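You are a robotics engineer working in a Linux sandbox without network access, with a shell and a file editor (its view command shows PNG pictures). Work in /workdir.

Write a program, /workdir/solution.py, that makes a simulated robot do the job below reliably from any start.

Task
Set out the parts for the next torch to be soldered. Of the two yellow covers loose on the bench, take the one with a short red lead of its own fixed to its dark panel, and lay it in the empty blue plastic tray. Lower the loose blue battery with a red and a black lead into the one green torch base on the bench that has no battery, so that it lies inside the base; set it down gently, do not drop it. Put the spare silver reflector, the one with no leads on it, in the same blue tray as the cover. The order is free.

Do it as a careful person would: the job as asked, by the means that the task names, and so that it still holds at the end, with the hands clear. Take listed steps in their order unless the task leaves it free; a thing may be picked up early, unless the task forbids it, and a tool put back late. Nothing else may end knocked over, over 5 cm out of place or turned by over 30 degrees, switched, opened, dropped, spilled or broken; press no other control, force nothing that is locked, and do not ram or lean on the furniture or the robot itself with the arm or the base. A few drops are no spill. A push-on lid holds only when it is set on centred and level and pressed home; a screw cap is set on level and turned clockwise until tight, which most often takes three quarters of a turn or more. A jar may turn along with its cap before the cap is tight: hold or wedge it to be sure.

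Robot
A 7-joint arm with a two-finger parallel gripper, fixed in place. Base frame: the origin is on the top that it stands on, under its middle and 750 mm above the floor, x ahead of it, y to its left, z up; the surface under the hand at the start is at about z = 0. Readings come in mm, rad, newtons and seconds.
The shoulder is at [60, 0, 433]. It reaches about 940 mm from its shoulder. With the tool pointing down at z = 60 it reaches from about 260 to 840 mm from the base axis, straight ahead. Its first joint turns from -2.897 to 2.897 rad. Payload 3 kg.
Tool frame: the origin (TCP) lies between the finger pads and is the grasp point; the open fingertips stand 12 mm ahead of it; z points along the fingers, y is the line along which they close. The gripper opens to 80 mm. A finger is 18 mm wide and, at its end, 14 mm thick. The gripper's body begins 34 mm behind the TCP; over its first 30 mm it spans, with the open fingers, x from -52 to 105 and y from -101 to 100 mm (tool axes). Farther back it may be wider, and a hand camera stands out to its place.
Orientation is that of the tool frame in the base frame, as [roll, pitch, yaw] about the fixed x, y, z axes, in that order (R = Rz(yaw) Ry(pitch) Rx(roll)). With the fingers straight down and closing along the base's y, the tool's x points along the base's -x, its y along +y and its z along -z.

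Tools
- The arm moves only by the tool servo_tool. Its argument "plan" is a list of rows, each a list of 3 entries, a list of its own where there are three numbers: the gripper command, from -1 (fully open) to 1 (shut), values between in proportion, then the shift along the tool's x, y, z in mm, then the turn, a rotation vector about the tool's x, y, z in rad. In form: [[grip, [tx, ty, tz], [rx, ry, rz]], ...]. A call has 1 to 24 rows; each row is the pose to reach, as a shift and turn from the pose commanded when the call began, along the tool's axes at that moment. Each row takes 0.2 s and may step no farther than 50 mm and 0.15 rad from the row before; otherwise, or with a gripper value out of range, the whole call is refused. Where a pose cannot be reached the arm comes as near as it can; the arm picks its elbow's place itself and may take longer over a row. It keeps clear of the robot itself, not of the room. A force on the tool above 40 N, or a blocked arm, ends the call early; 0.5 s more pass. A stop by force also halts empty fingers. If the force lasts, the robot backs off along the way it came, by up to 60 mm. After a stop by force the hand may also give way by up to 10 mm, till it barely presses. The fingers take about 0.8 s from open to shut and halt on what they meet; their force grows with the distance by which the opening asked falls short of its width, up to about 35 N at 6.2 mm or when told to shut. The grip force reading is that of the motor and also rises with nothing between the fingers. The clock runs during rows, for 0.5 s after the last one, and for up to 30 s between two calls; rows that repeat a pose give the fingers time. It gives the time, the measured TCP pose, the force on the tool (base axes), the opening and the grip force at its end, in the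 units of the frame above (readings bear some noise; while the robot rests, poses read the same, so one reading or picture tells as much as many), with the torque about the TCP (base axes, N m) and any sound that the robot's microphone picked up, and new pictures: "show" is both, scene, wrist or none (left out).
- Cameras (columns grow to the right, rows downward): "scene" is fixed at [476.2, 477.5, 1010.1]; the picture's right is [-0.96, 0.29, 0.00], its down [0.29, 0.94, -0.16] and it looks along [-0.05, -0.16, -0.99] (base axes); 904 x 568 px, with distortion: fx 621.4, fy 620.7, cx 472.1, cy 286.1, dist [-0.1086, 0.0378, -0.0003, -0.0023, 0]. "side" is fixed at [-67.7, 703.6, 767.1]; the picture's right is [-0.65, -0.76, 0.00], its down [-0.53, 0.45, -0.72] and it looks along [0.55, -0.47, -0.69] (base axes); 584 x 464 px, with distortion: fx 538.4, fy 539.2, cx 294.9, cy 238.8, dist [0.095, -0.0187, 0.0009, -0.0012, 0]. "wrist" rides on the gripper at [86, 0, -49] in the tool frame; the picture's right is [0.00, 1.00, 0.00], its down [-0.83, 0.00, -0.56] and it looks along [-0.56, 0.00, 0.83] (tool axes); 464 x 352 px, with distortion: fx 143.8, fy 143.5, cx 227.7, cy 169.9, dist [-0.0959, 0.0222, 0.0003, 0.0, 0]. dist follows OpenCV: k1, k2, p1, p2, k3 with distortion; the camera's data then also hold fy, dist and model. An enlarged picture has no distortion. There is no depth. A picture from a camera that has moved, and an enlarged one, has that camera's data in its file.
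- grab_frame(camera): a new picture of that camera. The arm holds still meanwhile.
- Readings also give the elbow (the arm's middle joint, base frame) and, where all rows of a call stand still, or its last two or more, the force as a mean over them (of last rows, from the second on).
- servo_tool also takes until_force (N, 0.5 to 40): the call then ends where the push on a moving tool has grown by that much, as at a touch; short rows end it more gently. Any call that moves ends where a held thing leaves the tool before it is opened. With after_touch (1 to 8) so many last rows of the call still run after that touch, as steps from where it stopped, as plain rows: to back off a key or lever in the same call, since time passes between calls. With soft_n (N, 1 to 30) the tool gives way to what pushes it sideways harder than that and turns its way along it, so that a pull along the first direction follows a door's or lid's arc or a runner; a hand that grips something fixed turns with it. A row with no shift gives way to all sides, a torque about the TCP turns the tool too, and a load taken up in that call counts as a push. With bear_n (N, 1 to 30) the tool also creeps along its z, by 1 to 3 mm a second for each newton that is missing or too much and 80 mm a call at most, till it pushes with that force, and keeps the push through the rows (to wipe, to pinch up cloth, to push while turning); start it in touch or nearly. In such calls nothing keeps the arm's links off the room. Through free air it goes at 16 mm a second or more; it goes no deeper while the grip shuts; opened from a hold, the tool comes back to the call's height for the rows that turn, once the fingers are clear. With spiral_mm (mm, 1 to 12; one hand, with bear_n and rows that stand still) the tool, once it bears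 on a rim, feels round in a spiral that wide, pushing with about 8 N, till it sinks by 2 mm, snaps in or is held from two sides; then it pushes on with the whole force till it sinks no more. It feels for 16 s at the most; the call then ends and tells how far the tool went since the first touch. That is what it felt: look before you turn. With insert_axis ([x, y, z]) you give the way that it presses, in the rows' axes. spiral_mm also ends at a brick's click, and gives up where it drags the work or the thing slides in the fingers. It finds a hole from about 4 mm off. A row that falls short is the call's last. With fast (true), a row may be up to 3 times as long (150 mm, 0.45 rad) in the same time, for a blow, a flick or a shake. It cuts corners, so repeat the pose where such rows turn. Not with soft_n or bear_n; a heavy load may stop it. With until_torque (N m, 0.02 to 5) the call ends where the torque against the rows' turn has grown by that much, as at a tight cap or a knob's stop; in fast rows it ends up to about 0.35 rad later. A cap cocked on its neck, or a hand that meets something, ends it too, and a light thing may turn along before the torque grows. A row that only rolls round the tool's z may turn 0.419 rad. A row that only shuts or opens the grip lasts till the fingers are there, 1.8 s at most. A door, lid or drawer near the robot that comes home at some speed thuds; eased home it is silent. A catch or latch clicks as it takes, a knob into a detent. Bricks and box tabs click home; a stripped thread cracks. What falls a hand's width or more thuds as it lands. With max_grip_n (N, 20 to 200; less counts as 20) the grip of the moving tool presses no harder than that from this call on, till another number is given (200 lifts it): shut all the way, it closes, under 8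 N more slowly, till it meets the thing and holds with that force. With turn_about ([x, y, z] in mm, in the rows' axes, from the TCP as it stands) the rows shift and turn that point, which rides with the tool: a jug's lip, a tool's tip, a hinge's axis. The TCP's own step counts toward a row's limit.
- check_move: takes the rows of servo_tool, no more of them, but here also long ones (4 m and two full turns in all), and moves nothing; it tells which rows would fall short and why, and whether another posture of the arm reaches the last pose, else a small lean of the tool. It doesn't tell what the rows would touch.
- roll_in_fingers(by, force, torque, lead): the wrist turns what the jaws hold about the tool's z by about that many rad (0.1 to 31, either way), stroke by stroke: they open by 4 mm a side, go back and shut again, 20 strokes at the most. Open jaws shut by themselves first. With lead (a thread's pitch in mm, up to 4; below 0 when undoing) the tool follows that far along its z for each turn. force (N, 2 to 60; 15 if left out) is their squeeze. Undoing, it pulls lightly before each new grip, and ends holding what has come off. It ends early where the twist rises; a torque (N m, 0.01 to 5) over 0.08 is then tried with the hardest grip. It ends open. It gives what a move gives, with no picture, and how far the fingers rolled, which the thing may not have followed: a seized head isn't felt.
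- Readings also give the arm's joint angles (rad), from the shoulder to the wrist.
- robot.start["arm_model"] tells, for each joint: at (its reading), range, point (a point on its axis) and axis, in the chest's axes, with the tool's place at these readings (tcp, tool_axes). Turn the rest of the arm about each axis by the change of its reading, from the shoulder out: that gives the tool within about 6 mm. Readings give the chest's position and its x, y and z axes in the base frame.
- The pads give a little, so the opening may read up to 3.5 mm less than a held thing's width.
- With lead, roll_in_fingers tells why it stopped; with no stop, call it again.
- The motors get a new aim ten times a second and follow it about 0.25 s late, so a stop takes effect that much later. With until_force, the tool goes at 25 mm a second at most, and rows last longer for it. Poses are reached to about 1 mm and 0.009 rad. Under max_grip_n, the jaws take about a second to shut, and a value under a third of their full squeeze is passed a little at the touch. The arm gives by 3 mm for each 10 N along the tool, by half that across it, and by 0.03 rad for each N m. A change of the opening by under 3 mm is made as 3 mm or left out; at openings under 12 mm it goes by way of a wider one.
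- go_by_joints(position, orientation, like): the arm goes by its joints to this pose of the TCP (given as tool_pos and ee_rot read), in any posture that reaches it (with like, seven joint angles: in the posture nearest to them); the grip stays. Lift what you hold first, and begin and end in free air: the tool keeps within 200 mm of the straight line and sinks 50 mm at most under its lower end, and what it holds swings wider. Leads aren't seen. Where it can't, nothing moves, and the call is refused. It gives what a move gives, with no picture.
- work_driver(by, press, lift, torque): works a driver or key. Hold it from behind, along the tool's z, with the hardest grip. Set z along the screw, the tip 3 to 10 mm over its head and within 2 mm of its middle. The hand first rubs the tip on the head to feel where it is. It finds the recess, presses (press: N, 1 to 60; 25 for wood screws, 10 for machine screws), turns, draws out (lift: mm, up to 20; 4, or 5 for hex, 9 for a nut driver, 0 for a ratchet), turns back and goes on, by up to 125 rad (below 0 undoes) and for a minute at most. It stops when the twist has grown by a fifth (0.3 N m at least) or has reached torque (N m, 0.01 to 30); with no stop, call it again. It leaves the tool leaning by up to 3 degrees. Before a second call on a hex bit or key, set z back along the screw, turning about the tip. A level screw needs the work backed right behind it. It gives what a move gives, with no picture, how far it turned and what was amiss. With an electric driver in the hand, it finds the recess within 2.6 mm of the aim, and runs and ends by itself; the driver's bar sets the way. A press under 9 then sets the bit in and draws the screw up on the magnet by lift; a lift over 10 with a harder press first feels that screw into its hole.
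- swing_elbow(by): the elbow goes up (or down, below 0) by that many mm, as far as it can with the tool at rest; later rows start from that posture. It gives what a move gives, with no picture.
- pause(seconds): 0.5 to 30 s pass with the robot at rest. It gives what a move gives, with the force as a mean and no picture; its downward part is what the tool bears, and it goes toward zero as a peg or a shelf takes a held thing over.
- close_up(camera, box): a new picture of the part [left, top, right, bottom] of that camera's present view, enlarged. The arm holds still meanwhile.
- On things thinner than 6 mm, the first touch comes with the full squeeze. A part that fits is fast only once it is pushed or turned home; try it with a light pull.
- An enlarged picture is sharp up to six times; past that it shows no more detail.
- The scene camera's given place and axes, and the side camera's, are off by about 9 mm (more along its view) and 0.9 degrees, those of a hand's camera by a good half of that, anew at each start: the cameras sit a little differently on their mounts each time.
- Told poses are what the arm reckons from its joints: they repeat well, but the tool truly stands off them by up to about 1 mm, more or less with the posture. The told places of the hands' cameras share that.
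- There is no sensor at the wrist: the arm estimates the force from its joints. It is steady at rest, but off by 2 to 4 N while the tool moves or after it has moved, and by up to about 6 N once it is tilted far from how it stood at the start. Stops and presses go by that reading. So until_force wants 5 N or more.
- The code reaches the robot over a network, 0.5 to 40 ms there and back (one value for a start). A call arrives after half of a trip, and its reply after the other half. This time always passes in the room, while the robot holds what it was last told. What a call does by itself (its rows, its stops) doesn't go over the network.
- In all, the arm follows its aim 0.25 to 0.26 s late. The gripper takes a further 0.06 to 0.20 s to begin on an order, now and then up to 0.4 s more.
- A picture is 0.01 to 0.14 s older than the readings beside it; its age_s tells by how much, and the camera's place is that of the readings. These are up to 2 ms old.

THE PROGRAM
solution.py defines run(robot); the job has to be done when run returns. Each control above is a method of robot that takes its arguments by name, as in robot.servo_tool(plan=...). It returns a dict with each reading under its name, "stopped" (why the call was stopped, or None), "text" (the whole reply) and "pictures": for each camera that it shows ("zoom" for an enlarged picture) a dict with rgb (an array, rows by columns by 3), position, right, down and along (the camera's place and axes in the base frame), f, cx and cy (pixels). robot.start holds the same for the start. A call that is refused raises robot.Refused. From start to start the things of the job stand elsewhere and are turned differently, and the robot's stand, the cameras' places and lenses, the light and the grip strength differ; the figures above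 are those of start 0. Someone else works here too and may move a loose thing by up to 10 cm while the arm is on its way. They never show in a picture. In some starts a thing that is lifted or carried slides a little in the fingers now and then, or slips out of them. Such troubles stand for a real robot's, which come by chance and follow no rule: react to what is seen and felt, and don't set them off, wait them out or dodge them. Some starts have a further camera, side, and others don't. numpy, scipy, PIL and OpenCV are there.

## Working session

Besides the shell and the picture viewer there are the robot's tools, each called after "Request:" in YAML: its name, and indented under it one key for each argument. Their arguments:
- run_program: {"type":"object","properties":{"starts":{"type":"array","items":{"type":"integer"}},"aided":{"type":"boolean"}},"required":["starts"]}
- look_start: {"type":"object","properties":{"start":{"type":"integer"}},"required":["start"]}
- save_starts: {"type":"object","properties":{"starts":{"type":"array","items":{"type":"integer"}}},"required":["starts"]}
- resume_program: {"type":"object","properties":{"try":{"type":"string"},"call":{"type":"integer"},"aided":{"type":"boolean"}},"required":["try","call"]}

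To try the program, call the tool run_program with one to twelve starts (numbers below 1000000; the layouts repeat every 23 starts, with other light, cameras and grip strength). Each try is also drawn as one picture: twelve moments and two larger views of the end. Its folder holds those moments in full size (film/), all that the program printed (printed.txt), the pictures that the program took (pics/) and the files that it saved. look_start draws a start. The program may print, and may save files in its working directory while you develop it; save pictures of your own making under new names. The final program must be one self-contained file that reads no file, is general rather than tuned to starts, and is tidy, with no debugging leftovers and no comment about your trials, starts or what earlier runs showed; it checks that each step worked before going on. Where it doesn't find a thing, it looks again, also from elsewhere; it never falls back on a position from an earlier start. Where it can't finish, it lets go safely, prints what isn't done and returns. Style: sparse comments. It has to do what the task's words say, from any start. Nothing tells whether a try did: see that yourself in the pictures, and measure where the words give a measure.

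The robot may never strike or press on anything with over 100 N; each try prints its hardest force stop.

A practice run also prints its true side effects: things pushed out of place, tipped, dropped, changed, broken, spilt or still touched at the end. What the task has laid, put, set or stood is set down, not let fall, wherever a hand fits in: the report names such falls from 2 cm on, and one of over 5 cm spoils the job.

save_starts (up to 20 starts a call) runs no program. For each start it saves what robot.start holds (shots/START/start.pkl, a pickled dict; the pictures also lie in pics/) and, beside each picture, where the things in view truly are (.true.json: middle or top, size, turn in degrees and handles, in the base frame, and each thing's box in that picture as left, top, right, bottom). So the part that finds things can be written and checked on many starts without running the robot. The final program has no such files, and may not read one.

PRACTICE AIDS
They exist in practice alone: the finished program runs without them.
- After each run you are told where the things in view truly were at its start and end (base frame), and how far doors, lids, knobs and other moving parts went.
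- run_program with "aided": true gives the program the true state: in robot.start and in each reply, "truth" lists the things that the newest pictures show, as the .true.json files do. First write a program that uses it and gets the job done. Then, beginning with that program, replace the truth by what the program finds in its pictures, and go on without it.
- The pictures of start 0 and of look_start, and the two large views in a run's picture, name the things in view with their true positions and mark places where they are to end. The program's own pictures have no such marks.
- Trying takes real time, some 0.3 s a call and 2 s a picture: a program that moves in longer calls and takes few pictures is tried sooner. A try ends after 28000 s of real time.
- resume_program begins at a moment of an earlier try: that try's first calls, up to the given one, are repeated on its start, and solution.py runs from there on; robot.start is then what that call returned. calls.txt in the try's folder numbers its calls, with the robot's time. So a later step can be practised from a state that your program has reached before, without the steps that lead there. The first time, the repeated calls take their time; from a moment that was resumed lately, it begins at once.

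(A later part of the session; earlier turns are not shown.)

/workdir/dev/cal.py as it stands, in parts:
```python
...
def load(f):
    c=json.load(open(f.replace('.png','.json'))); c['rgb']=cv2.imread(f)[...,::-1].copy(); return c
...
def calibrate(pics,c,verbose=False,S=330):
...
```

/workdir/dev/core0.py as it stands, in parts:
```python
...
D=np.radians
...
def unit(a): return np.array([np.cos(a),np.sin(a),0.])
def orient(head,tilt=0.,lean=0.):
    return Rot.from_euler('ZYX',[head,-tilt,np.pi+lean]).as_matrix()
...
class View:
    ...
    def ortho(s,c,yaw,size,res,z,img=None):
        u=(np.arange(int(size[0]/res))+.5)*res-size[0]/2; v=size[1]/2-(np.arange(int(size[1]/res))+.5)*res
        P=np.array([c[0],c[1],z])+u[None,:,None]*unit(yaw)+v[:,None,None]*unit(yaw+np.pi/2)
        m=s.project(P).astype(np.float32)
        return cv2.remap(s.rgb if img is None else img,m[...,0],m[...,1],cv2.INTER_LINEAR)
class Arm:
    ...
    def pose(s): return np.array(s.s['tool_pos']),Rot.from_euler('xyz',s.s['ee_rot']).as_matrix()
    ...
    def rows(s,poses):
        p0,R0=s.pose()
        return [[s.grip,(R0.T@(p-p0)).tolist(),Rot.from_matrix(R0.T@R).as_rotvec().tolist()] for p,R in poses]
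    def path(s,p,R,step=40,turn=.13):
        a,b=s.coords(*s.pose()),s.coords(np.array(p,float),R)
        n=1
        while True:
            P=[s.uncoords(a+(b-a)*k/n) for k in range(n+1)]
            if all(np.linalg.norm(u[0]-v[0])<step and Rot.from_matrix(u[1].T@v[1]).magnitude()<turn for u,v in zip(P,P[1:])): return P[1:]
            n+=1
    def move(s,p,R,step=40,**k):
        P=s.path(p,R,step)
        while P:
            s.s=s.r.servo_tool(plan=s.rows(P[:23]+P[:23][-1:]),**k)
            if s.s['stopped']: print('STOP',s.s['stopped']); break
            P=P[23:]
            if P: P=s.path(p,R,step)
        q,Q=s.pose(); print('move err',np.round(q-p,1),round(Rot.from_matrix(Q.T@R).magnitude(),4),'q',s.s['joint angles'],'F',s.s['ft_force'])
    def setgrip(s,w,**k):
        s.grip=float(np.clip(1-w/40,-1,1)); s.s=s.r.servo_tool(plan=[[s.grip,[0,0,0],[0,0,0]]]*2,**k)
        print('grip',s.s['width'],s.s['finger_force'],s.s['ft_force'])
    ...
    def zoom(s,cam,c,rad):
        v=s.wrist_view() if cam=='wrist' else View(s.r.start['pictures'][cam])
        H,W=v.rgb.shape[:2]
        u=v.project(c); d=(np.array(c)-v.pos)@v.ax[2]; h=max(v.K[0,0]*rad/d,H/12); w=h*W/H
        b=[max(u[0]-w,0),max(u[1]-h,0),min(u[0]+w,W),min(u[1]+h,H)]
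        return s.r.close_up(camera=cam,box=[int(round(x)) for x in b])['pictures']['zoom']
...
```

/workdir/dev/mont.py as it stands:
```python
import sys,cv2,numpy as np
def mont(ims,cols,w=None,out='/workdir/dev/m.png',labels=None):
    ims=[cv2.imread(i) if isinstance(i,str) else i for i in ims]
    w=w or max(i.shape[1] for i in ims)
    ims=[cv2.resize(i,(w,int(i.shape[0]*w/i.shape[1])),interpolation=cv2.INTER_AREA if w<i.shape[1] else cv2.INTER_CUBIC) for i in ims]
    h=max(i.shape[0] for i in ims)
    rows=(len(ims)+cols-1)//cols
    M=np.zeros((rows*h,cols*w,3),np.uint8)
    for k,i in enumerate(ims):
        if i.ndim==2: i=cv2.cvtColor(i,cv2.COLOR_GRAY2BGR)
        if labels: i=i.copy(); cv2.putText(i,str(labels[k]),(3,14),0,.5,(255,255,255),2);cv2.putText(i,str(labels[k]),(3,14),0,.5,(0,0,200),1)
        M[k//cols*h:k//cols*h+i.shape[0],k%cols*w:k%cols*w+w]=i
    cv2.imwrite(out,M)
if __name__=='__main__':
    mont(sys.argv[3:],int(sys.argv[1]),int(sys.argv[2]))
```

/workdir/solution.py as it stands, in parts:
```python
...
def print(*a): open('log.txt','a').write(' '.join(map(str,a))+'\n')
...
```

View /workdir/dev/m.png

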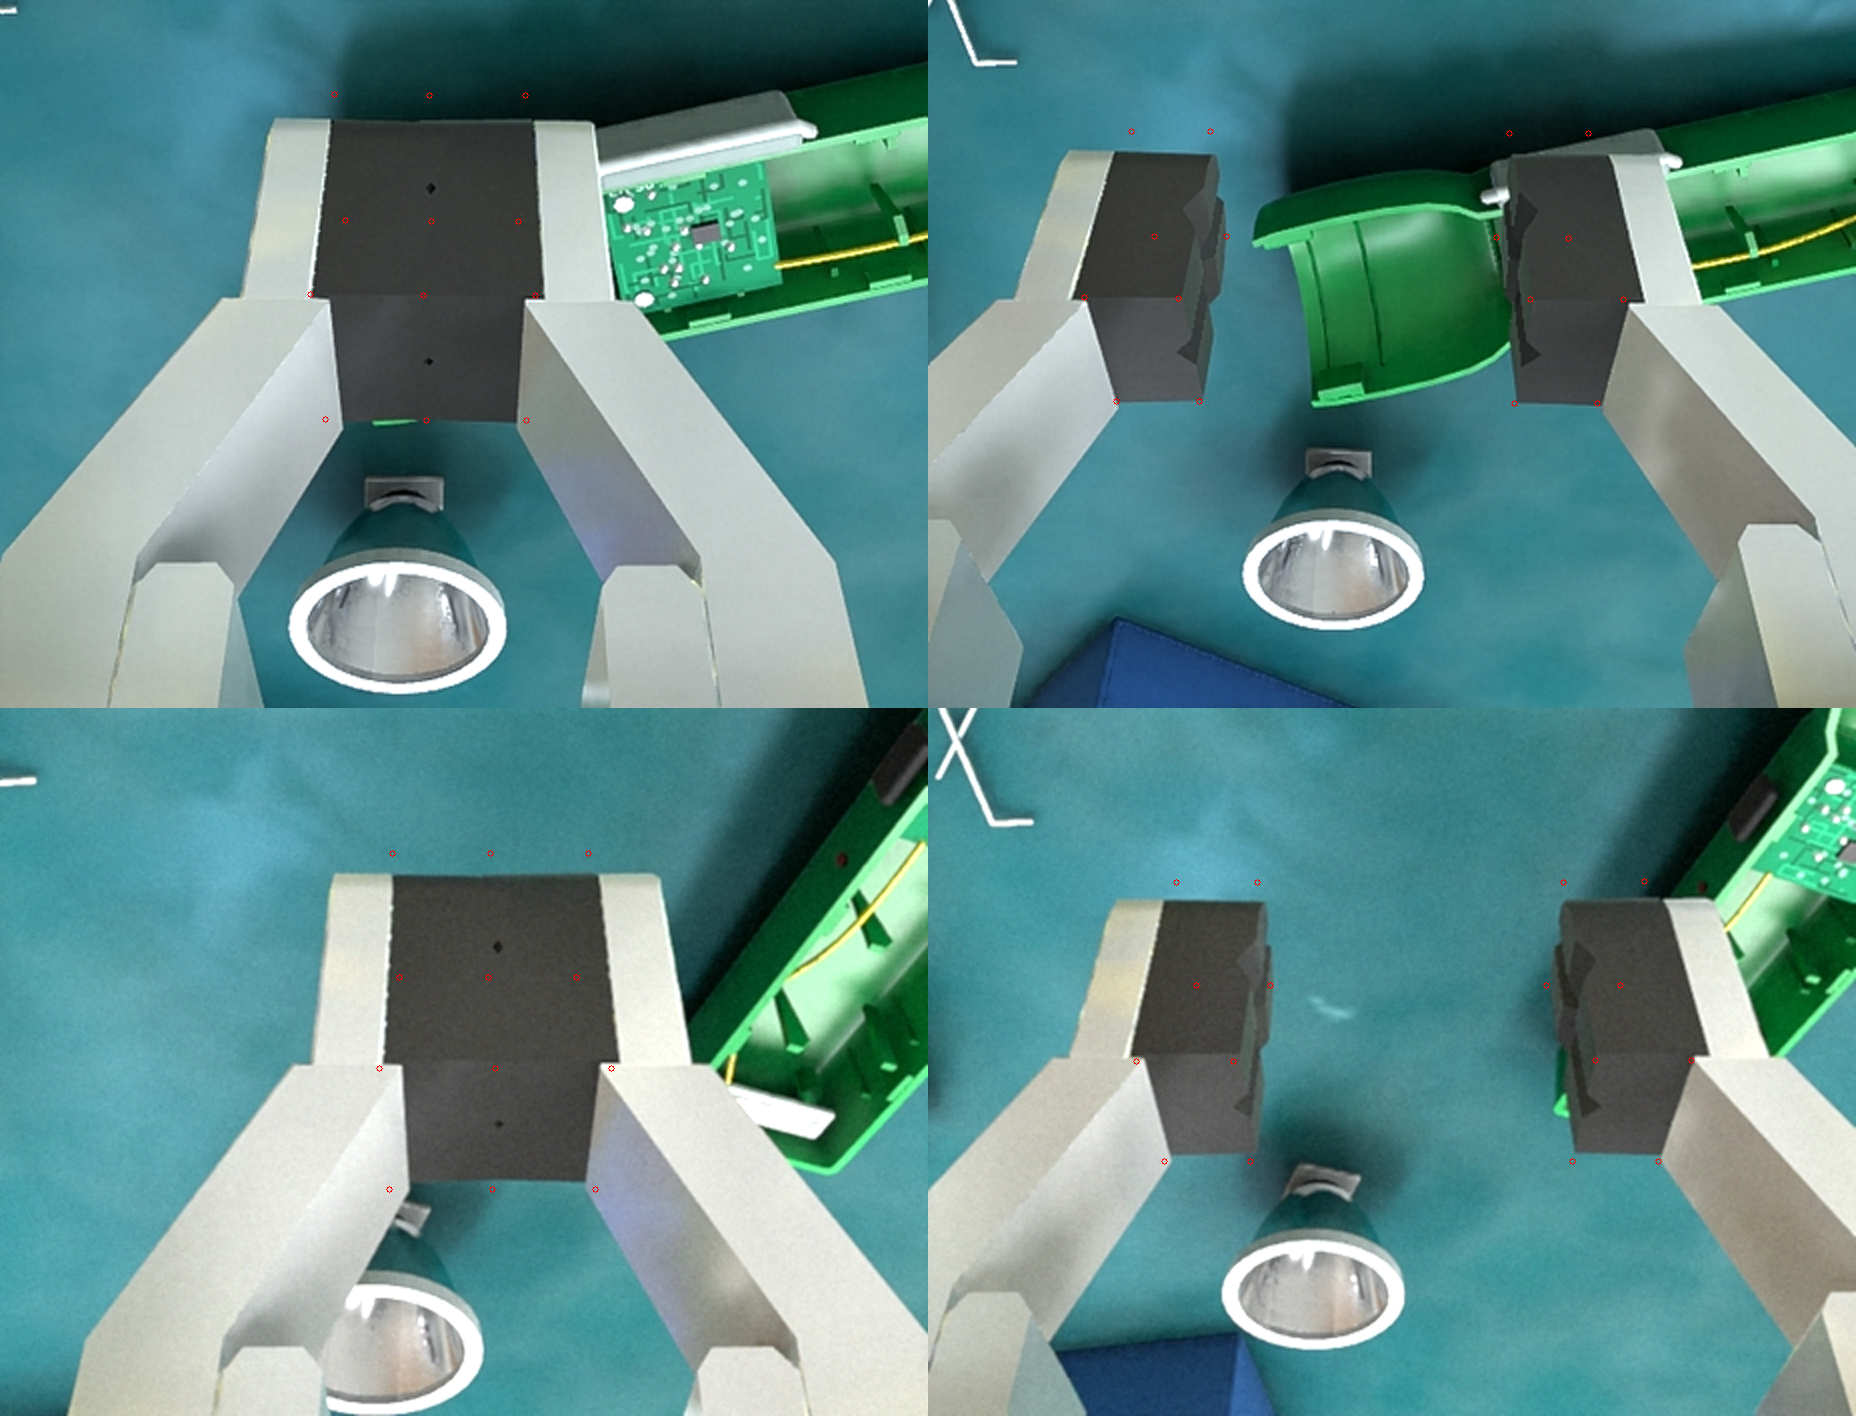

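```bash
cd /workdir/dev; cat > t3.py <<'E'
from cal import *
import glob
R='/workdir/runs/004_start1/pics/'
ids=(2,4,7,9,12,16,20,25,30,36,40)
pics=[load(R+'%03d_zoom.png'%i) for i in ids]
fix=calibrate(pics,np.array([570,330,0.]),True,S=400); np.save('fix1.npy',fix)
c=np.array([519,255,0]); yaw=D(-28)
ims=[]
for i in (16,20,25,30,36,40):
    v=View(load(R+'%03d_zoom.png'%i),fix)
    print(i,np.round(Rot.from_euler('z',-yaw).apply(v.pos-c),1))
    o=v.ortho(c,yaw,(180,70),.2,20)[...,::-1].copy()
    for x in range(-80,81,10): cv2.line(o,(450+x*5,0),(450+x*5,8 if x else 20),(0,0,255),1)
    for y in range(-30,31,10): cv2.line(o,(0,175+y*5),(8 if y else 20,175+y*5),(0,0,255),1)
    ims.append(o)
mont(ims,2)
E
python3 t3.py
```

```text
551 330 [-1.93  1.03  7.92] [0.27 0.06 0.36] err [0.28 0.41 1.41] z [ 0.7  2.1 17.  20.2 21.8]
248 149 [-1.98  1.15  8.12] [0.24 0.04 0.38] err [0.27 0.36 0.53] z [ 0.6  0.7  1.9 16.5 21.1]
16 [ -3.2  -0.  203.4]
20 [ 42.7  92.5 162. ]
25 [ 92.5 -41.8 162.4]
30 [ -0.6   2.4 202.4]
36 [-41.7 -92.5 161.4]
40 [-97.3  26.2 162.7]
```

View /workdir/dev/m.png

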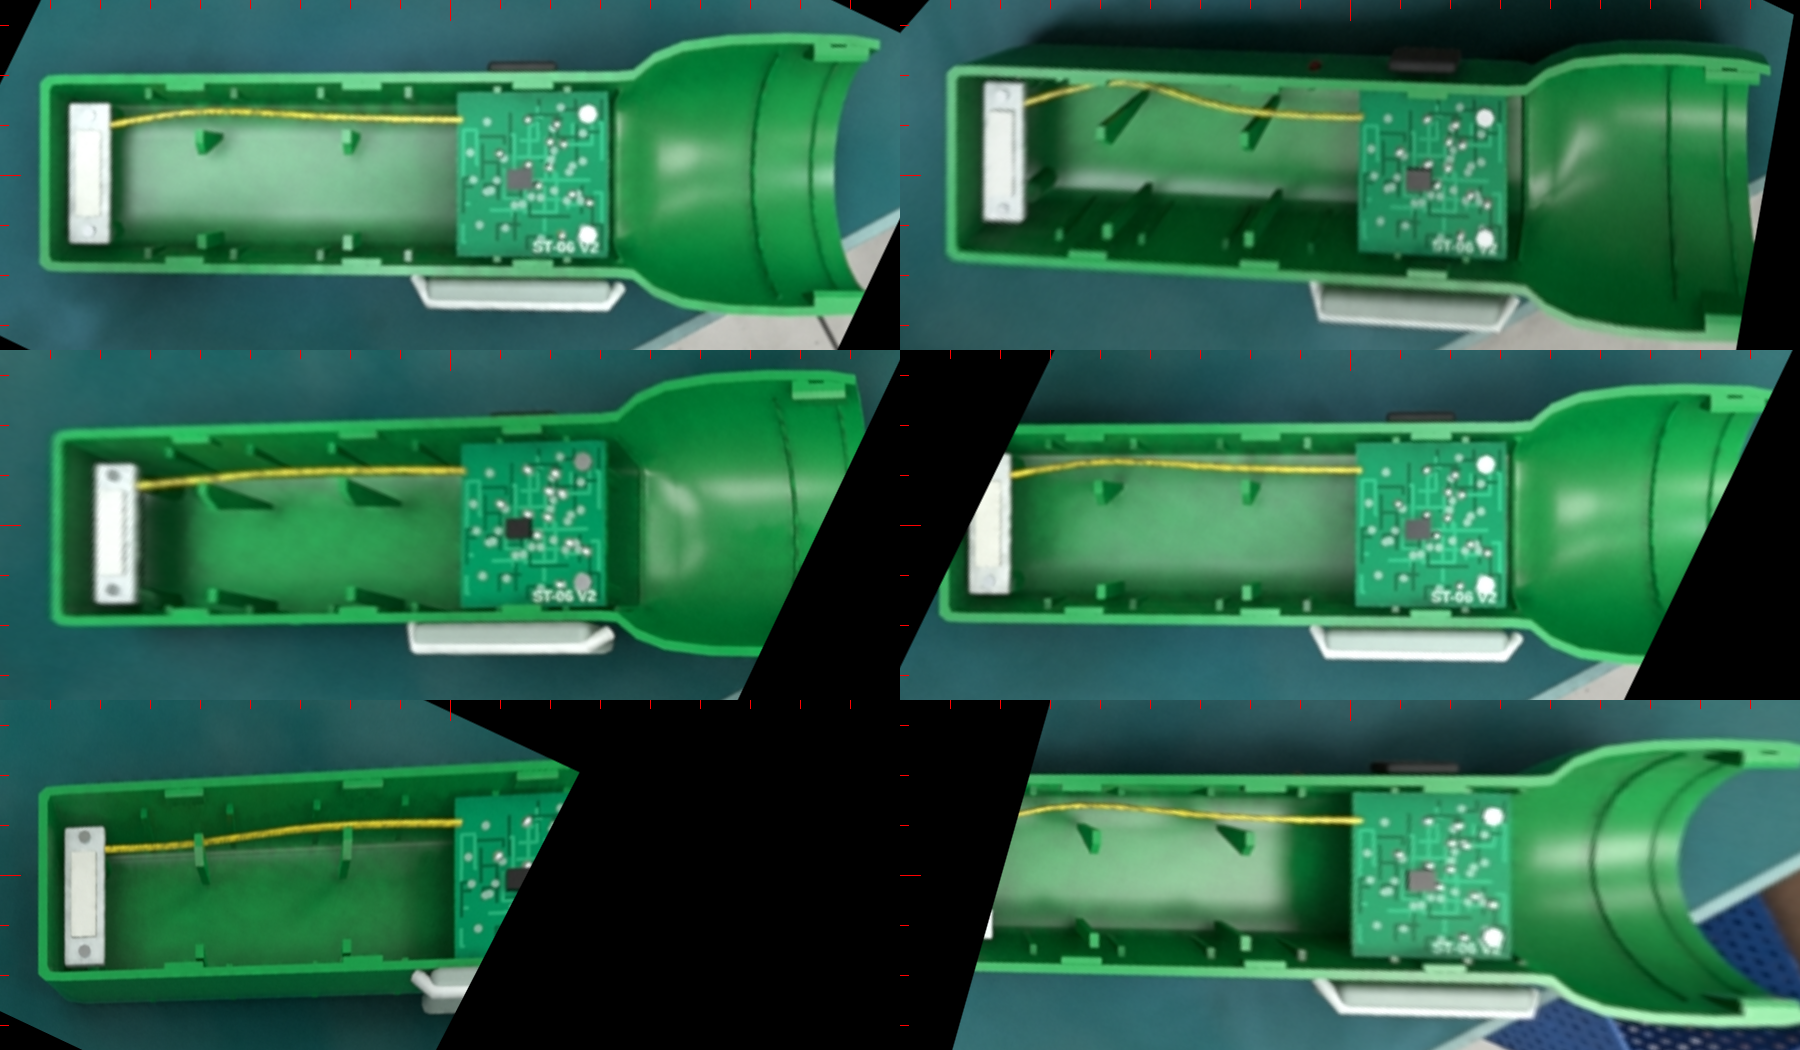

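```bash
cd /workdir/dev; cat > t4.py <<'E'
from cal import *
import glob
R='/workdir/runs/005_start7/'
F=sorted(glob.glob(R+'pics/*zoom.png')); fix=np.load('fix7.npy')
c=np.array([654,487,0]); yaw=D(-5)
ims=[]
for i in (8,9,10,11,3,0):
    v=View(load(F[i]),fix)
    print(i,np.round(Rot.from_euler('z',-yaw).apply(v.pos-c),1))
    o=v.ortho(c+25*unit(yaw+np.pi/2),yaw,(200,160),1/3,20)[...,::-1].copy()
    for x in range(-90,91,10): cv2.line(o,(300+x*3,0),(300+x*3,8 if x else 20),(0,0,255),1)
    for y in range(-50,101,10): cv2.line(o,(0,315-y*3),(8 if y else 20,315-y*3),(0,0,255),1)
    ims.append(o)
mont(ims,3)
E
python3 t4.py
```

```text
8 [ 76.8  76.6 202. ]
9 [ 79.6  23.1 192.2]
10 [109.8 -28.7 174. ]
11 [167.1  17.8 200.9]
3 [ -26.4 -146.9  192.8]
0 [-127.   -76.9  290.2]
```

View /workdir/dev/m.png

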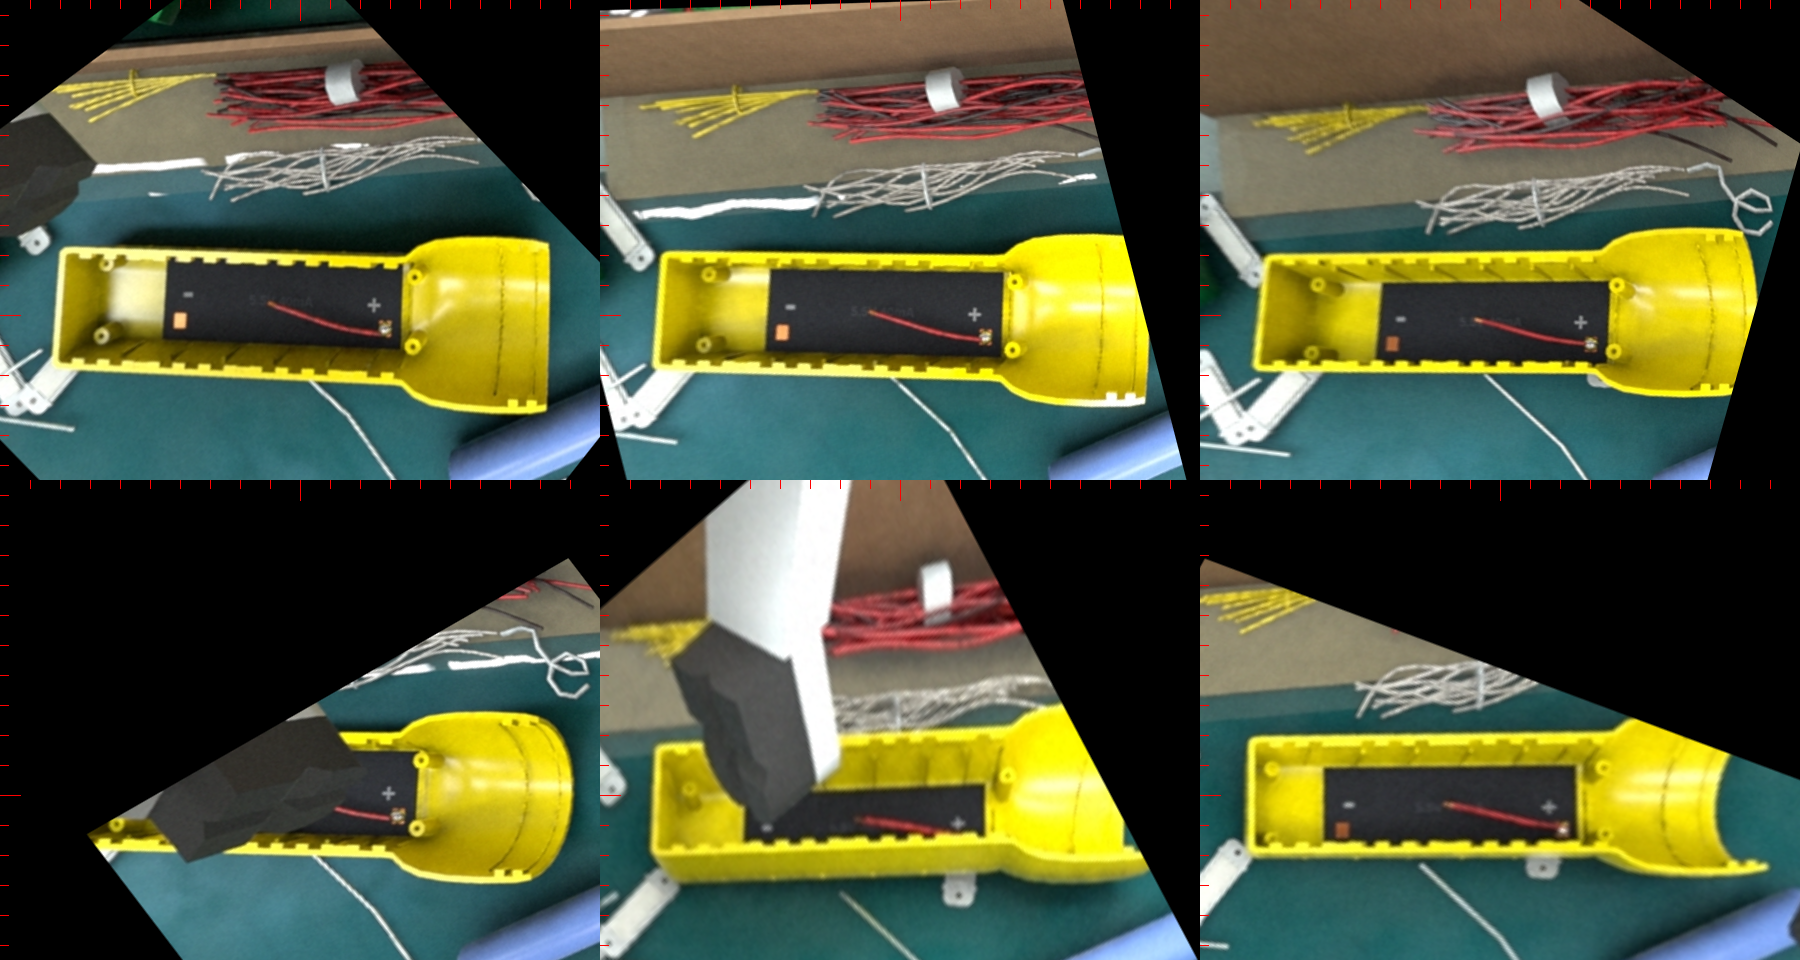

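```bash
cd /workdir/dev; cat > t5.py <<'E'
from cal import *
import glob
ims=[]
c=np.array([654,487,0]); yaw=D(-5)
for s in (3,7):
  R=f'/workdir/runs/005_start{s}/'
  F=sorted(glob.glob(R+'pics/*.png')); fix=np.load(f'fix{s}.npy'); F=[f for f in F if 'zoom' in f]
  for i in (8,9,10,1):
    v=View(load(F[i]),fix)
    print(i,np.round(Rot.from_euler('z',-yaw).apply(v.pos-c),1))
    o=v.ortho(c+90*unit(yaw+np.pi/2)-40*unit(yaw),yaw,(150,60),1/3,45)[...,::-1].copy()
    for y in range(-30,31,10): cv2.line(o,(0,90-y*3),(8 if y else 450,90-y*3),(0,0,255),1)
    ims.append(o)
mont(ims,4,out='a.png')
d=pickle.load(open('/workdir/shots/35/start.pkl','rb'))
d2=pickle.load(open('/workdir/shots/39/start.pkl','rb'))
ims=[]
for dd,dy in ((d,50),(d2,-50)):
    o=View(dd['pictures']['scene']).ortho((550,400+dy),0,(900,700),1,10)[...,::-1].copy()
    for x in range(100,1000,100):
        for y in range(100,750,100): cv2.circle(o,(x-100,750-y),2,(0,0,255),-1)
    ims.append(o)
mont(ims,2,out='b.png'); mont(['a.png'],1); cv2.imwrite('m.png',np.vstack([cv2.imread('a.png'),cv2.imread('b.png')]))
E
python3 t5.py
```

```text
8 [ 77.2  72.8 204.9]
9 [ 78.7  17.6 196.1]
10 [106.8 -31.9 178.2]
1 [-164.6 -190.2  185.9]
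8 [ 76.8  76.6 202. ]
9 [ 79.6  23.1 192.2]
10 [109.8 -28.7 174. ]
1 [-154.1 -193.6  181.3]
```

View /workdir/dev/m.png

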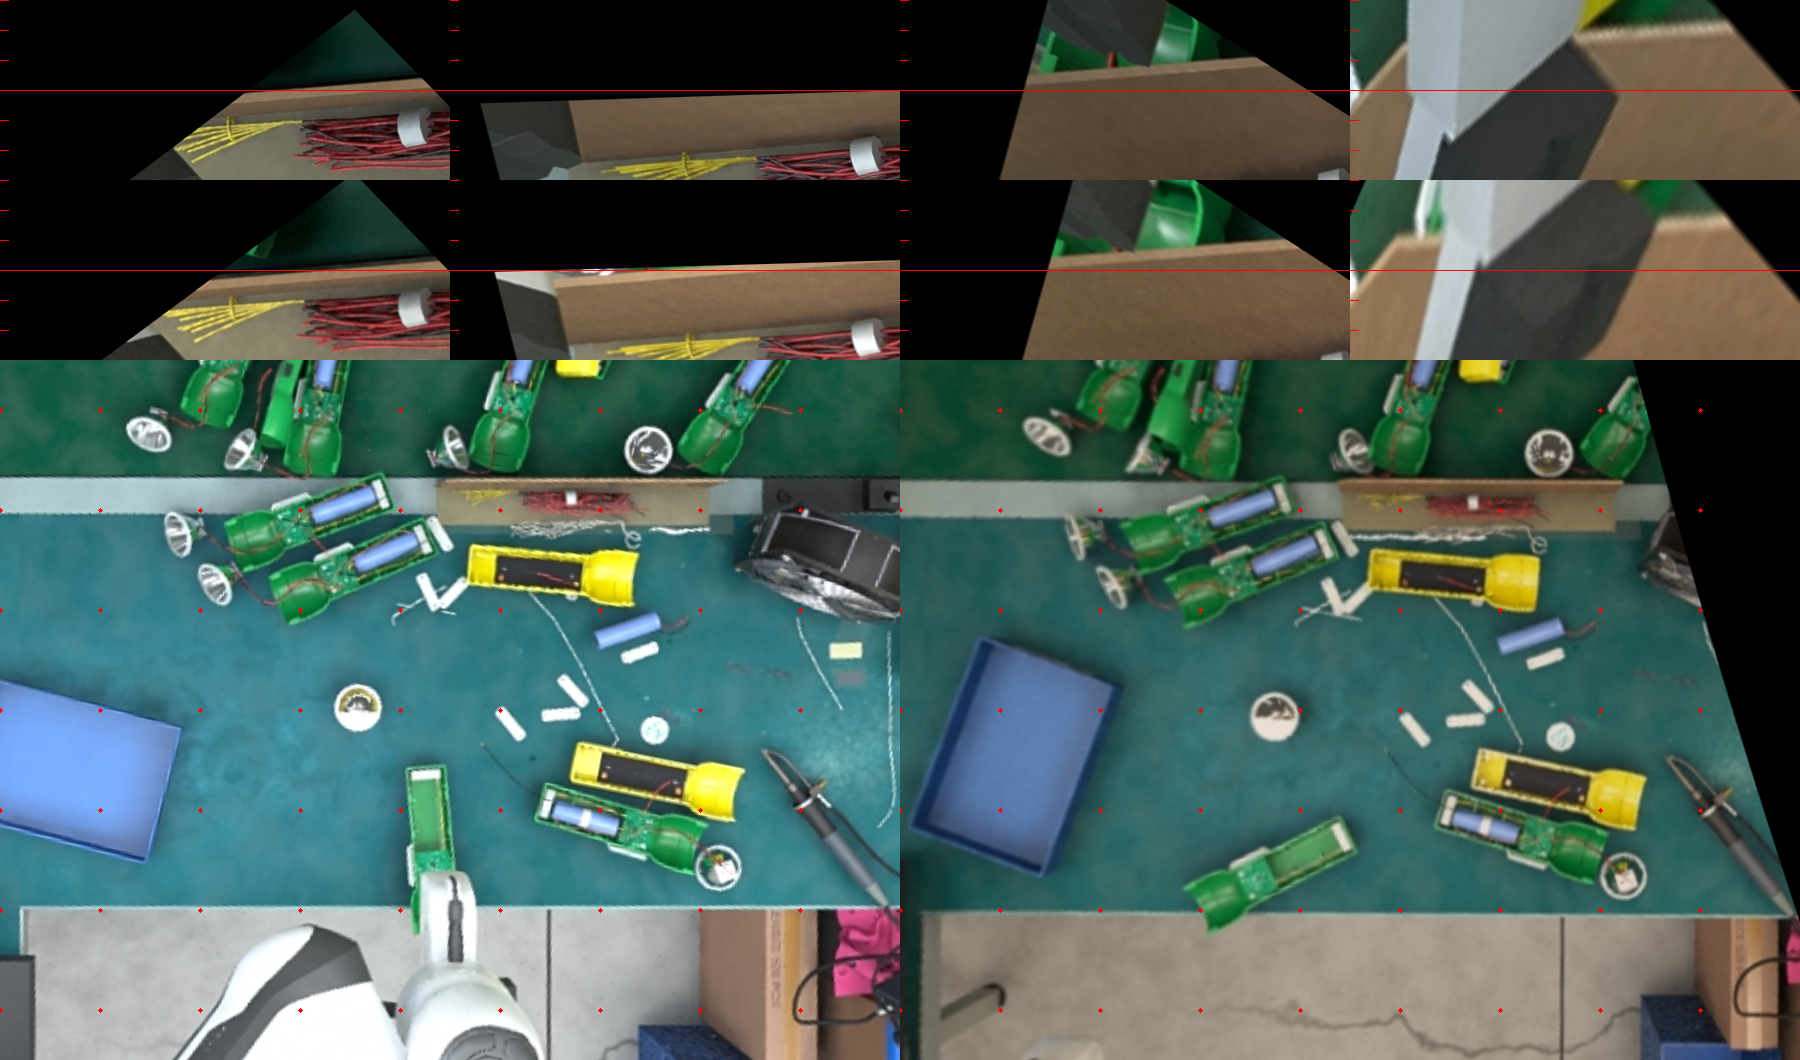

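```bash
cd /workdir; cat > dev/exp4.py <<'E'
def print(*a): open('log.txt','a').write(' '.join(map(str,a))+'\n')
def run(robot):
    A=Arm(robot); T={}
    def truth(cam='scene'):
        r=robot.grab_frame(camera=cam)
        for t in r['truth']:
            if 'yaw' in t: T[t['name']]=t
    def g(n): t=T[n]; print(n,t); return np.array(t['centre']),D(t['yaw'])
    def down(p,R,step=1.,f=5):
        P=A.path(p,R,step)[:24]
        A.s=robot.servo_tool(plan=A.rows(P),until_force=f)
        print('down',A.s['stopped'],np.round(A.pose()[0]-p,1),A.s['ft_force'],A.s['width'],A.s['finger_force'])
    Z=np.array([0,0,1.])
    A.move([400,0,300],orient(np.pi)); truth()
    c,y=g('cover with a red lead'); tc,ty=g('finished goods tray'); ty+=np.pi/2
    R=orient(y,D(15),D(7)); p=c*[1,1,0]-50*unit(y)+Z*22
    A.setgrip(52); A.move(p+Z*90-20*unit(y),R); A.move(p+Z*15,R); down(p,R,4); A.zoom('wrist',p,60)
    A.setgrip(0); A.zoom('wrist',p,60); A.move(p+Z*70-15*unit(y),R); A.zoom('wrist',A.pose()[0],60); truth('wrist'); g('cover with a red lead')
    az=np.arctan2(tc[1],tc[0]-60)
    if np.cos(ty-az)>0: ty+=np.pi
    R=orient(ty,D(15)); p=tc*[1,1,0]-50*unit(ty)+22*unit(ty+np.pi/2)+Z*22
    A.move(p+Z*70,R); A.zoom('wrist',tc,110); A.move(p+Z*14,R); down(p-Z*4,R); A.setgrip(50); A.move(p+Z*90,R); A.zoom('wrist',tc,110)
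    truth('wrist'); g('cover with a red lead')
    c,y=g('spare reflector'); R=orient(ty+np.pi/2); p=c*[1,1,0]+Z*29
    A.setgrip(66); A.move(p+Z*80,R); A.move(p,R); A.zoom('wrist',p,50); A.setgrip(0); A.move(p+Z*60,R); A.zoom('wrist',p+Z*60,50)
    p=tc*[1,1,0]-36*unit(ty+np.pi/2)-20*unit(ty)+Z*29
    A.move(p+Z*60,R); A.move(p+Z*12,R); down(p-Z*4,R); A.setgrip(62); A.move(p+Z*90,R); A.zoom('wrist',tc,110)
    truth('wrist'); g('spare reflector'); spot=c*[1,1,0]
    c,y=g('wired battery'); R=orient(y,D(35)); p=c*[1,1,0]-26*unit(y)+Z*18
    A.setgrip(32); A.move([600,400,120],orient(y,D(5)));A.move(p+Z*70-30*unit(y),R); A.move(p+Z*15,R); down(p,R,4); A.zoom('wrist',p,60)
    A.setgrip(0); A.move(p+Z*50-20*unit(y),R); A.zoom('wrist',A.pose()[0],50); truth('wrist'); g('wired battery')
    az=np.arctan2(spot[1],spot[0]-60); h=az-np.pi/2
    A.move([620,400,80],orient(h+D(30),D(30)))
    R=orient(h,D(35)); p=spot-26*unit(h)+Z*18
    A.move(p+Z*40,R); A.move(p+Z*10,R); down(p-Z*4,R); A.setgrip(30); A.move(p+Z*60,R); truth('wrist'); c,y=g('wired battery')
    b,by=g('empty torch base')
    A.setgrip(80); h=y-np.pi/2; R=orient(h); p=c*[1,1,0]+Z*25
    A.move(p+Z*60,R); A.move(p,R); A.move(p,R); A.zoom('wrist',p,55); A.setgrip(0); A.move(p+Z*35,R); A.zoom('wrist',p+Z*35,55); truth('wrist'); g('wired battery')
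    R=orient(by-np.pi/2,0,D(4)); q=b*[1,1,0]-34.3*unit(by)-4*unit(by+np.pi/2)+Z*13.7; p=q-16*R[:,2]
    A.move(p+Z*35,R); A.move(p+Z*20,R);A.move(p+Z*20,R); A.zoom('wrist',p,70); A.zoom('side',p,50); down(p-Z*3,R); A.zoom('wrist',p,60); A.zoom('side',p,50); truth('wrist'); g('wired battery')
    A.setgrip(69); truth('wrist'); g('wired battery'); A.move(p+Z*90,R); A.zoom('wrist',p,70); truth('wrist'); g('wired battery'); g('empty torch base')
E
cat dev/core0.py dev/exp4.py > solution.py
```

```text
(no output)
```

Request:
run_program:
  starts: [17]
  aided: true

```text
start 17: the program ran to its end; ended at 84 s after 75 calls; force stops 0; side effects: none; picture: runs/006_start17/film.png
truly, at the start (base frame, mm): cover with a red lead middle [704.0, 537.0, 10.0], turned -5.0 degrees; finished goods tray middle [249.0, 328.0, 15.0], turned -146.0 degrees; wired battery middle [781.0, 480.0, 9.0], turned 19.0 degrees; empty torch base middle [602.0, 327.0, 11.0], turned -1.0 degrees; spare reflector middle [419.0, 355.0, 14.0], turned 105.0 degrees; conveyor switch middle [56.0, 572.0, 69.0], turned to -24.0 degrees (shut -24.0, open 24.0); reflector middle [373.0, 530.0, 17.0], turned to -0.0 degrees (shut 0.0, open 360.0); reflector middle [337.0, 578.0, 17.0], turned to -0.1 degrees (shut 0.0, open 360.0); reflector middle [305.0, 681.0, 15.0], turned to 0.0 degrees (shut 0.0, open 360.0); reflector middle [399.0, 657.0, 15.0], turned to -0.0 degrees (shut 0.0, open 360.0); grey soldering station plug middle [-70.0, 483.0, 14.0], turned 0.0 degrees; green torch base middle [463.0, 590.0, 11.0], turned -160.0 degrees; green torch base middle [507.0, 541.0, 11.0], turned -156.0 degrees
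truly, at the end (base frame, mm): cover with a red lead middle [264.0, 338.0, 12.0], turned -58.0 degrees; finished goods tray middle [249.0, 328.0, 15.0], turned -146.0 degrees; wired battery middle [568.0, 323.0, 22.0], turned -1.0 degrees; empty torch base middle [602.0, 326.0, 11.0], turned -1.0 degrees; spare reflector middle [208.0, 324.0, 17.0], turned 106.0 degrees; black lead middle [623.0, 311.0, 39.0], turned to -0.5 degrees (shut 0.0, open 360.0); black lead middle [612.0, 306.0, 32.0], turned to -1.0 degrees (shut 0.0, open 360.0); black lead middle [602.0, 309.0, 24.0], turned to 49.0 degrees (shut 0.0, open 360.0); red lead middle [605.0, 313.0, 24.0], turned to 14.2 degrees (shut 0.0, open 360.0); battery clip middle [567.0, 334.0, 14.0], slid to -0.0 (shut 0.0, open 2.0); red lead middle [616.0, 310.0, 23.0], turned to -0.3 degrees (shut 0.0, open 360.0); red lead middle [628.0, 311.0, 25.0], turned to -0.4 degrees (shut 0.0, open 360.0); black lead middle [656.0, 346.0, 9.0], turned to -16.8 degrees (shut 0.0, open 360.0); reflector lug middle [678.0, 348.0, 25.0], slid to -0.0 (shut 0.0, open 2.0); black lead middle [678.0, 318.0, 18.0], turned to 6.7 degrees (shut 0.0, open 360.0); led strip middle [666.0, 386.0, 1.0], turned -50.0 degrees
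truly, parts that move: conveyor switch turns from -24 (shut) to 24 (open) degrees: -24 at the start, -24 to -24 on the way, -24 at the end; reflector turns from 0 (shut) to 360 (open) degrees: -0 at the start, -0 to -0 on the way, -0 at the end; reflector turns from 0 (shut) to 360 (open) degrees: -0.1 at the start, -0.1 to -0.1 on the way, -0.1 at the end; reflector turns from 0 (shut) to 360 (open) degrees: 0 at the start, 0 to 0 on the way, 0 at the end; reflector turns from 0 (shut) to 360 (open) degrees: -0 at the start, -0 to -0 on the way, -0 at the end; reflector turns from 0 (shut) to 360 (open) degrees: -0 at the start, -0 to -0 on the way, -0 at the end; red lead turns from 0 (shut) to 360 (open) degrees: -0 at the start, -0 to -0 on the way, -0 at the end; red lead turns from 0 (shut) to 360 (open) degrees: -0 at the start, -0.1 to -0 on the way, -0.1 at the end
```

```bash
cd /workdir; R=runs/006_start17; sed -E "s/'name': '[a-z ]*', //; s/'size': [^]]*\], //; s/ q \[[^]]*\]//" $R/log.txt | cut -c1-170; python3 dev/mont.py 5 370 $R/pics/*zoom.png
```

```text
move err [ 0.  -0.2  0.8] 0.0007 F [0.9, -0.6, -1.0]
cover with a red lead {'centre': [704.0, 537.0, 10.0], 'yaw': -5.0, 'tilt': 175, 'foot_top_z': [-10.0, 30.0]}
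finished goods tray {'centre': [249.0, 328.0, 15.0], 'yaw': -146.0, 'tilt': 0, 'foot_top_z': [0.0, 30.0]}
grip 52.1 0.2 [0.9, -0.6, -1.1]
move err [ 0.3 -0.2 -0.4] 0.0036 F [0.6, -0.5, -0.1]
move err [-0.3  0.   0.2] 0.0034 F [0.4, -0.8, -1.0]
down None [-0.3  0.6  0.3] [-0.1, -0.2, -0.7] 52.1 0.0
grip 38.6 38.5 [0.0, -0.3, -0.9]
move err [ 0.5 -0.5  0.1] 0.0036 F [0.7, 0.6, -0.7]
cover with a red lead {'centre': [690.0, 537.0, 80.0], 'yaw': -5.0, 'tilt': 174, 'foot_top_z': [60.0, 100.0]}
move err [-0.8  1.   0.4] 0.0035 F [1.7, 0.4, -0.1]
move err [-0.1  0.2 -0.6] 0.0073 F [0.6, 0.2, 1.1]
down stopped in row 13: the force on the tool changed by as much as was asked; the commanded pose now lies on the row's line, as far along as the tool got [0.3 1.  8.2] [
grip 50.5 0.1 [1.4, 1.0, 0.1]
move err [-0.3  0.1 -0.3] 0.0032 F [0.5, 1.4, -1.0]
cover with a red lead {'centre': [264.0, 338.0, 12.0], 'yaw': -58.0, 'tilt': 176, 'foot_top_z': [-7.0, 31.0]}
spare reflector {'centre': [419.0, 355.0, 14.0], 'yaw': 105.0, 'tilt': 0, 'foot_top_z': [0.0, 28.0]}
grip 66.4 0.1 [0.5, 1.4, -1.1]
move err [ 0.5  0.1 -0.1] 0.0056 F [1.2, 1.0, 0.6]
move err [-0.1  0.6 -0.2] 0.0082 F [1.2, 0.9, -0.5]
grip 43.5 38.7 [2.2, 0.0, 0.0]
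move err [-0.2  0.4 -0.2] 0.0055 F [2.4, 0.8, 0.1]
move err [-0.2  0.6  0.6] 0.0041 F [1.3, 0.4, -0.4]
move err [ 0.3 -0.1 -1.2] 0.0049 F [1.8, 0.8, -0.1]
down stopped in row 12: the force on the tool changed by as much as was asked; the commanded pose now lies on the row's line, as far along as the tool got [ 0.2 -0.1  5.6
grip 62.4 0.0 [1.3, 0.3, 0.4]
move err [-0.1  0.4 -0.1] 0.0035 F [0.1, 0.4, -0.9]
spare reflector {'centre': [208.0, 324.0, 17.0], 'yaw': 106.0, 'tilt': 0, 'foot_top_z': [3.0, 31.0]}
wired battery {'centre': [781.0, 480.0, 9.0], 'yaw': 19.0, 'tilt': 11, 'foot_top_z': [-2.0, 20.0]}
grip 32.4 0.1 [0.3, 0.2, -0.6]
move err [-0.4  0.8  0.9] 0.0056 F [-1.1, 0.8, -0.7]
move err [ 0.2  0.2 -0.5] 0.006 F [0.7, -1.2, -0.6]
move err [ 0.2 -0.4  0.1] 0.0051 F [1.3, 0.9, -2.3]
down None [-0.4 -0.3  0.1] [0.5, 0.7, -0.5] 32.4 0.0
grip 17.0 38.9 [1.8, 0.8, -1.5]
move err [-0.1 -0.2 -0.5] 0.0036 F [0.3, -0.7, -2.2]
wired battery {'centre': [763.0, 473.0, 59.0], 'yaw': 19.0, 'tilt': 12, 'foot_top_z': [48.0, 69.0]}
move err [0.3 0.2 0.4] 0.0031 F [0.8, -0.1, -1.7]
move err [-0.9  0.3 -0.1] 0.0025 F [1.7, 0.4, -0.5]
move err [ 1.  -0.1  0.1] 0.0036 F [1.9, -0.2, -1.8]
down stopped in row 13: the force on the tool changed by as much as was asked; the commanded pose now lies on the row's line, as far along as the tool got [0.1 0.1 4. ] [
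grip 30.0 0.1 [1.3, -0.3, 0.8]
move err [-0.1 -0.2  0.2] 0.0104 F [1.3, 0.4, -0.8]
wired battery {'centre': [420.0, 355.0, 9.0], 'yaw': -45.0, 'tilt': 11, 'foot_top_z': [-2.0, 20.0]}
empty torch base {'centre': [602.0, 327.0, 11.0], 'yaw': -1.0, 'tilt': 4, 'foot_top_z': [-9.0, 31.0]}
grip 79.9 0.0 [1.1, 0.5, -1.0]
move err [ 0.3 -0.1  0.7] 0.0079 F [1.3, 0.6, -1.0]
move err [-0.5 -0.2 -1. ] 0.0069 F [1.2, 0.4, 0.4]
move err [0.5 0.1 0.2] 0.0036 F [0.9, 0.0, 0.0]
grip 63.7 38.9 [0.5, -0.5, -0.3]
move err [-0.3 -0.1 -0.5] 0.0019 F [0.3, 0.6, -1.0]
wired battery {'centre': [420.0, 354.0, 43.0], 'yaw': -45.0, 'tilt': 11, 'foot_top_z': [33.0, 54.0]}
move err [ 0.1  0.2 -0.1] 0.0046 F [-0.5, -0.1, -0.9]
move err [ 0.2  0.7 -0.2] 0.0055 F [-0.4, -0.4, 0.1]
move err [-0.   0.3 -0.4] 0.008 F [0.3, -0.6, -1.2]
down stopped in row 17: the force on the tool changed by as much as was asked; the commanded pose now lies on the row's line, as far along as the tool got [ 0.6 -0.  10.6
wired battery {'centre': [568.0, 323.0, 21.0], 'yaw': -1.0, 'tilt': 12, 'foot_top_z': [8.0, 34.0]}
grip 68.9 0.1 [0.6, 0.2, -0.2]
wired battery {'centre': [568.0, 323.0, 22.0], 'yaw': -1.0, 'tilt': 10, 'foot_top_z': [9.0, 34.0]}
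move err [-0.9 -0.3 -0.4] 0.0061 F [1.4, -0.4, -1.3]
wired battery {'centre': [568.0, 323.0, 22.0], 'yaw': -1.0, 'tilt': 10, 'foot_top_z': [9.0, 34.0]}
empty torch base {'centre': [602.0, 326.0, 11.0], 'yaw': -1.0, 'tilt': 4, 'foot_top_z': [-9.0, 31.0]}
```

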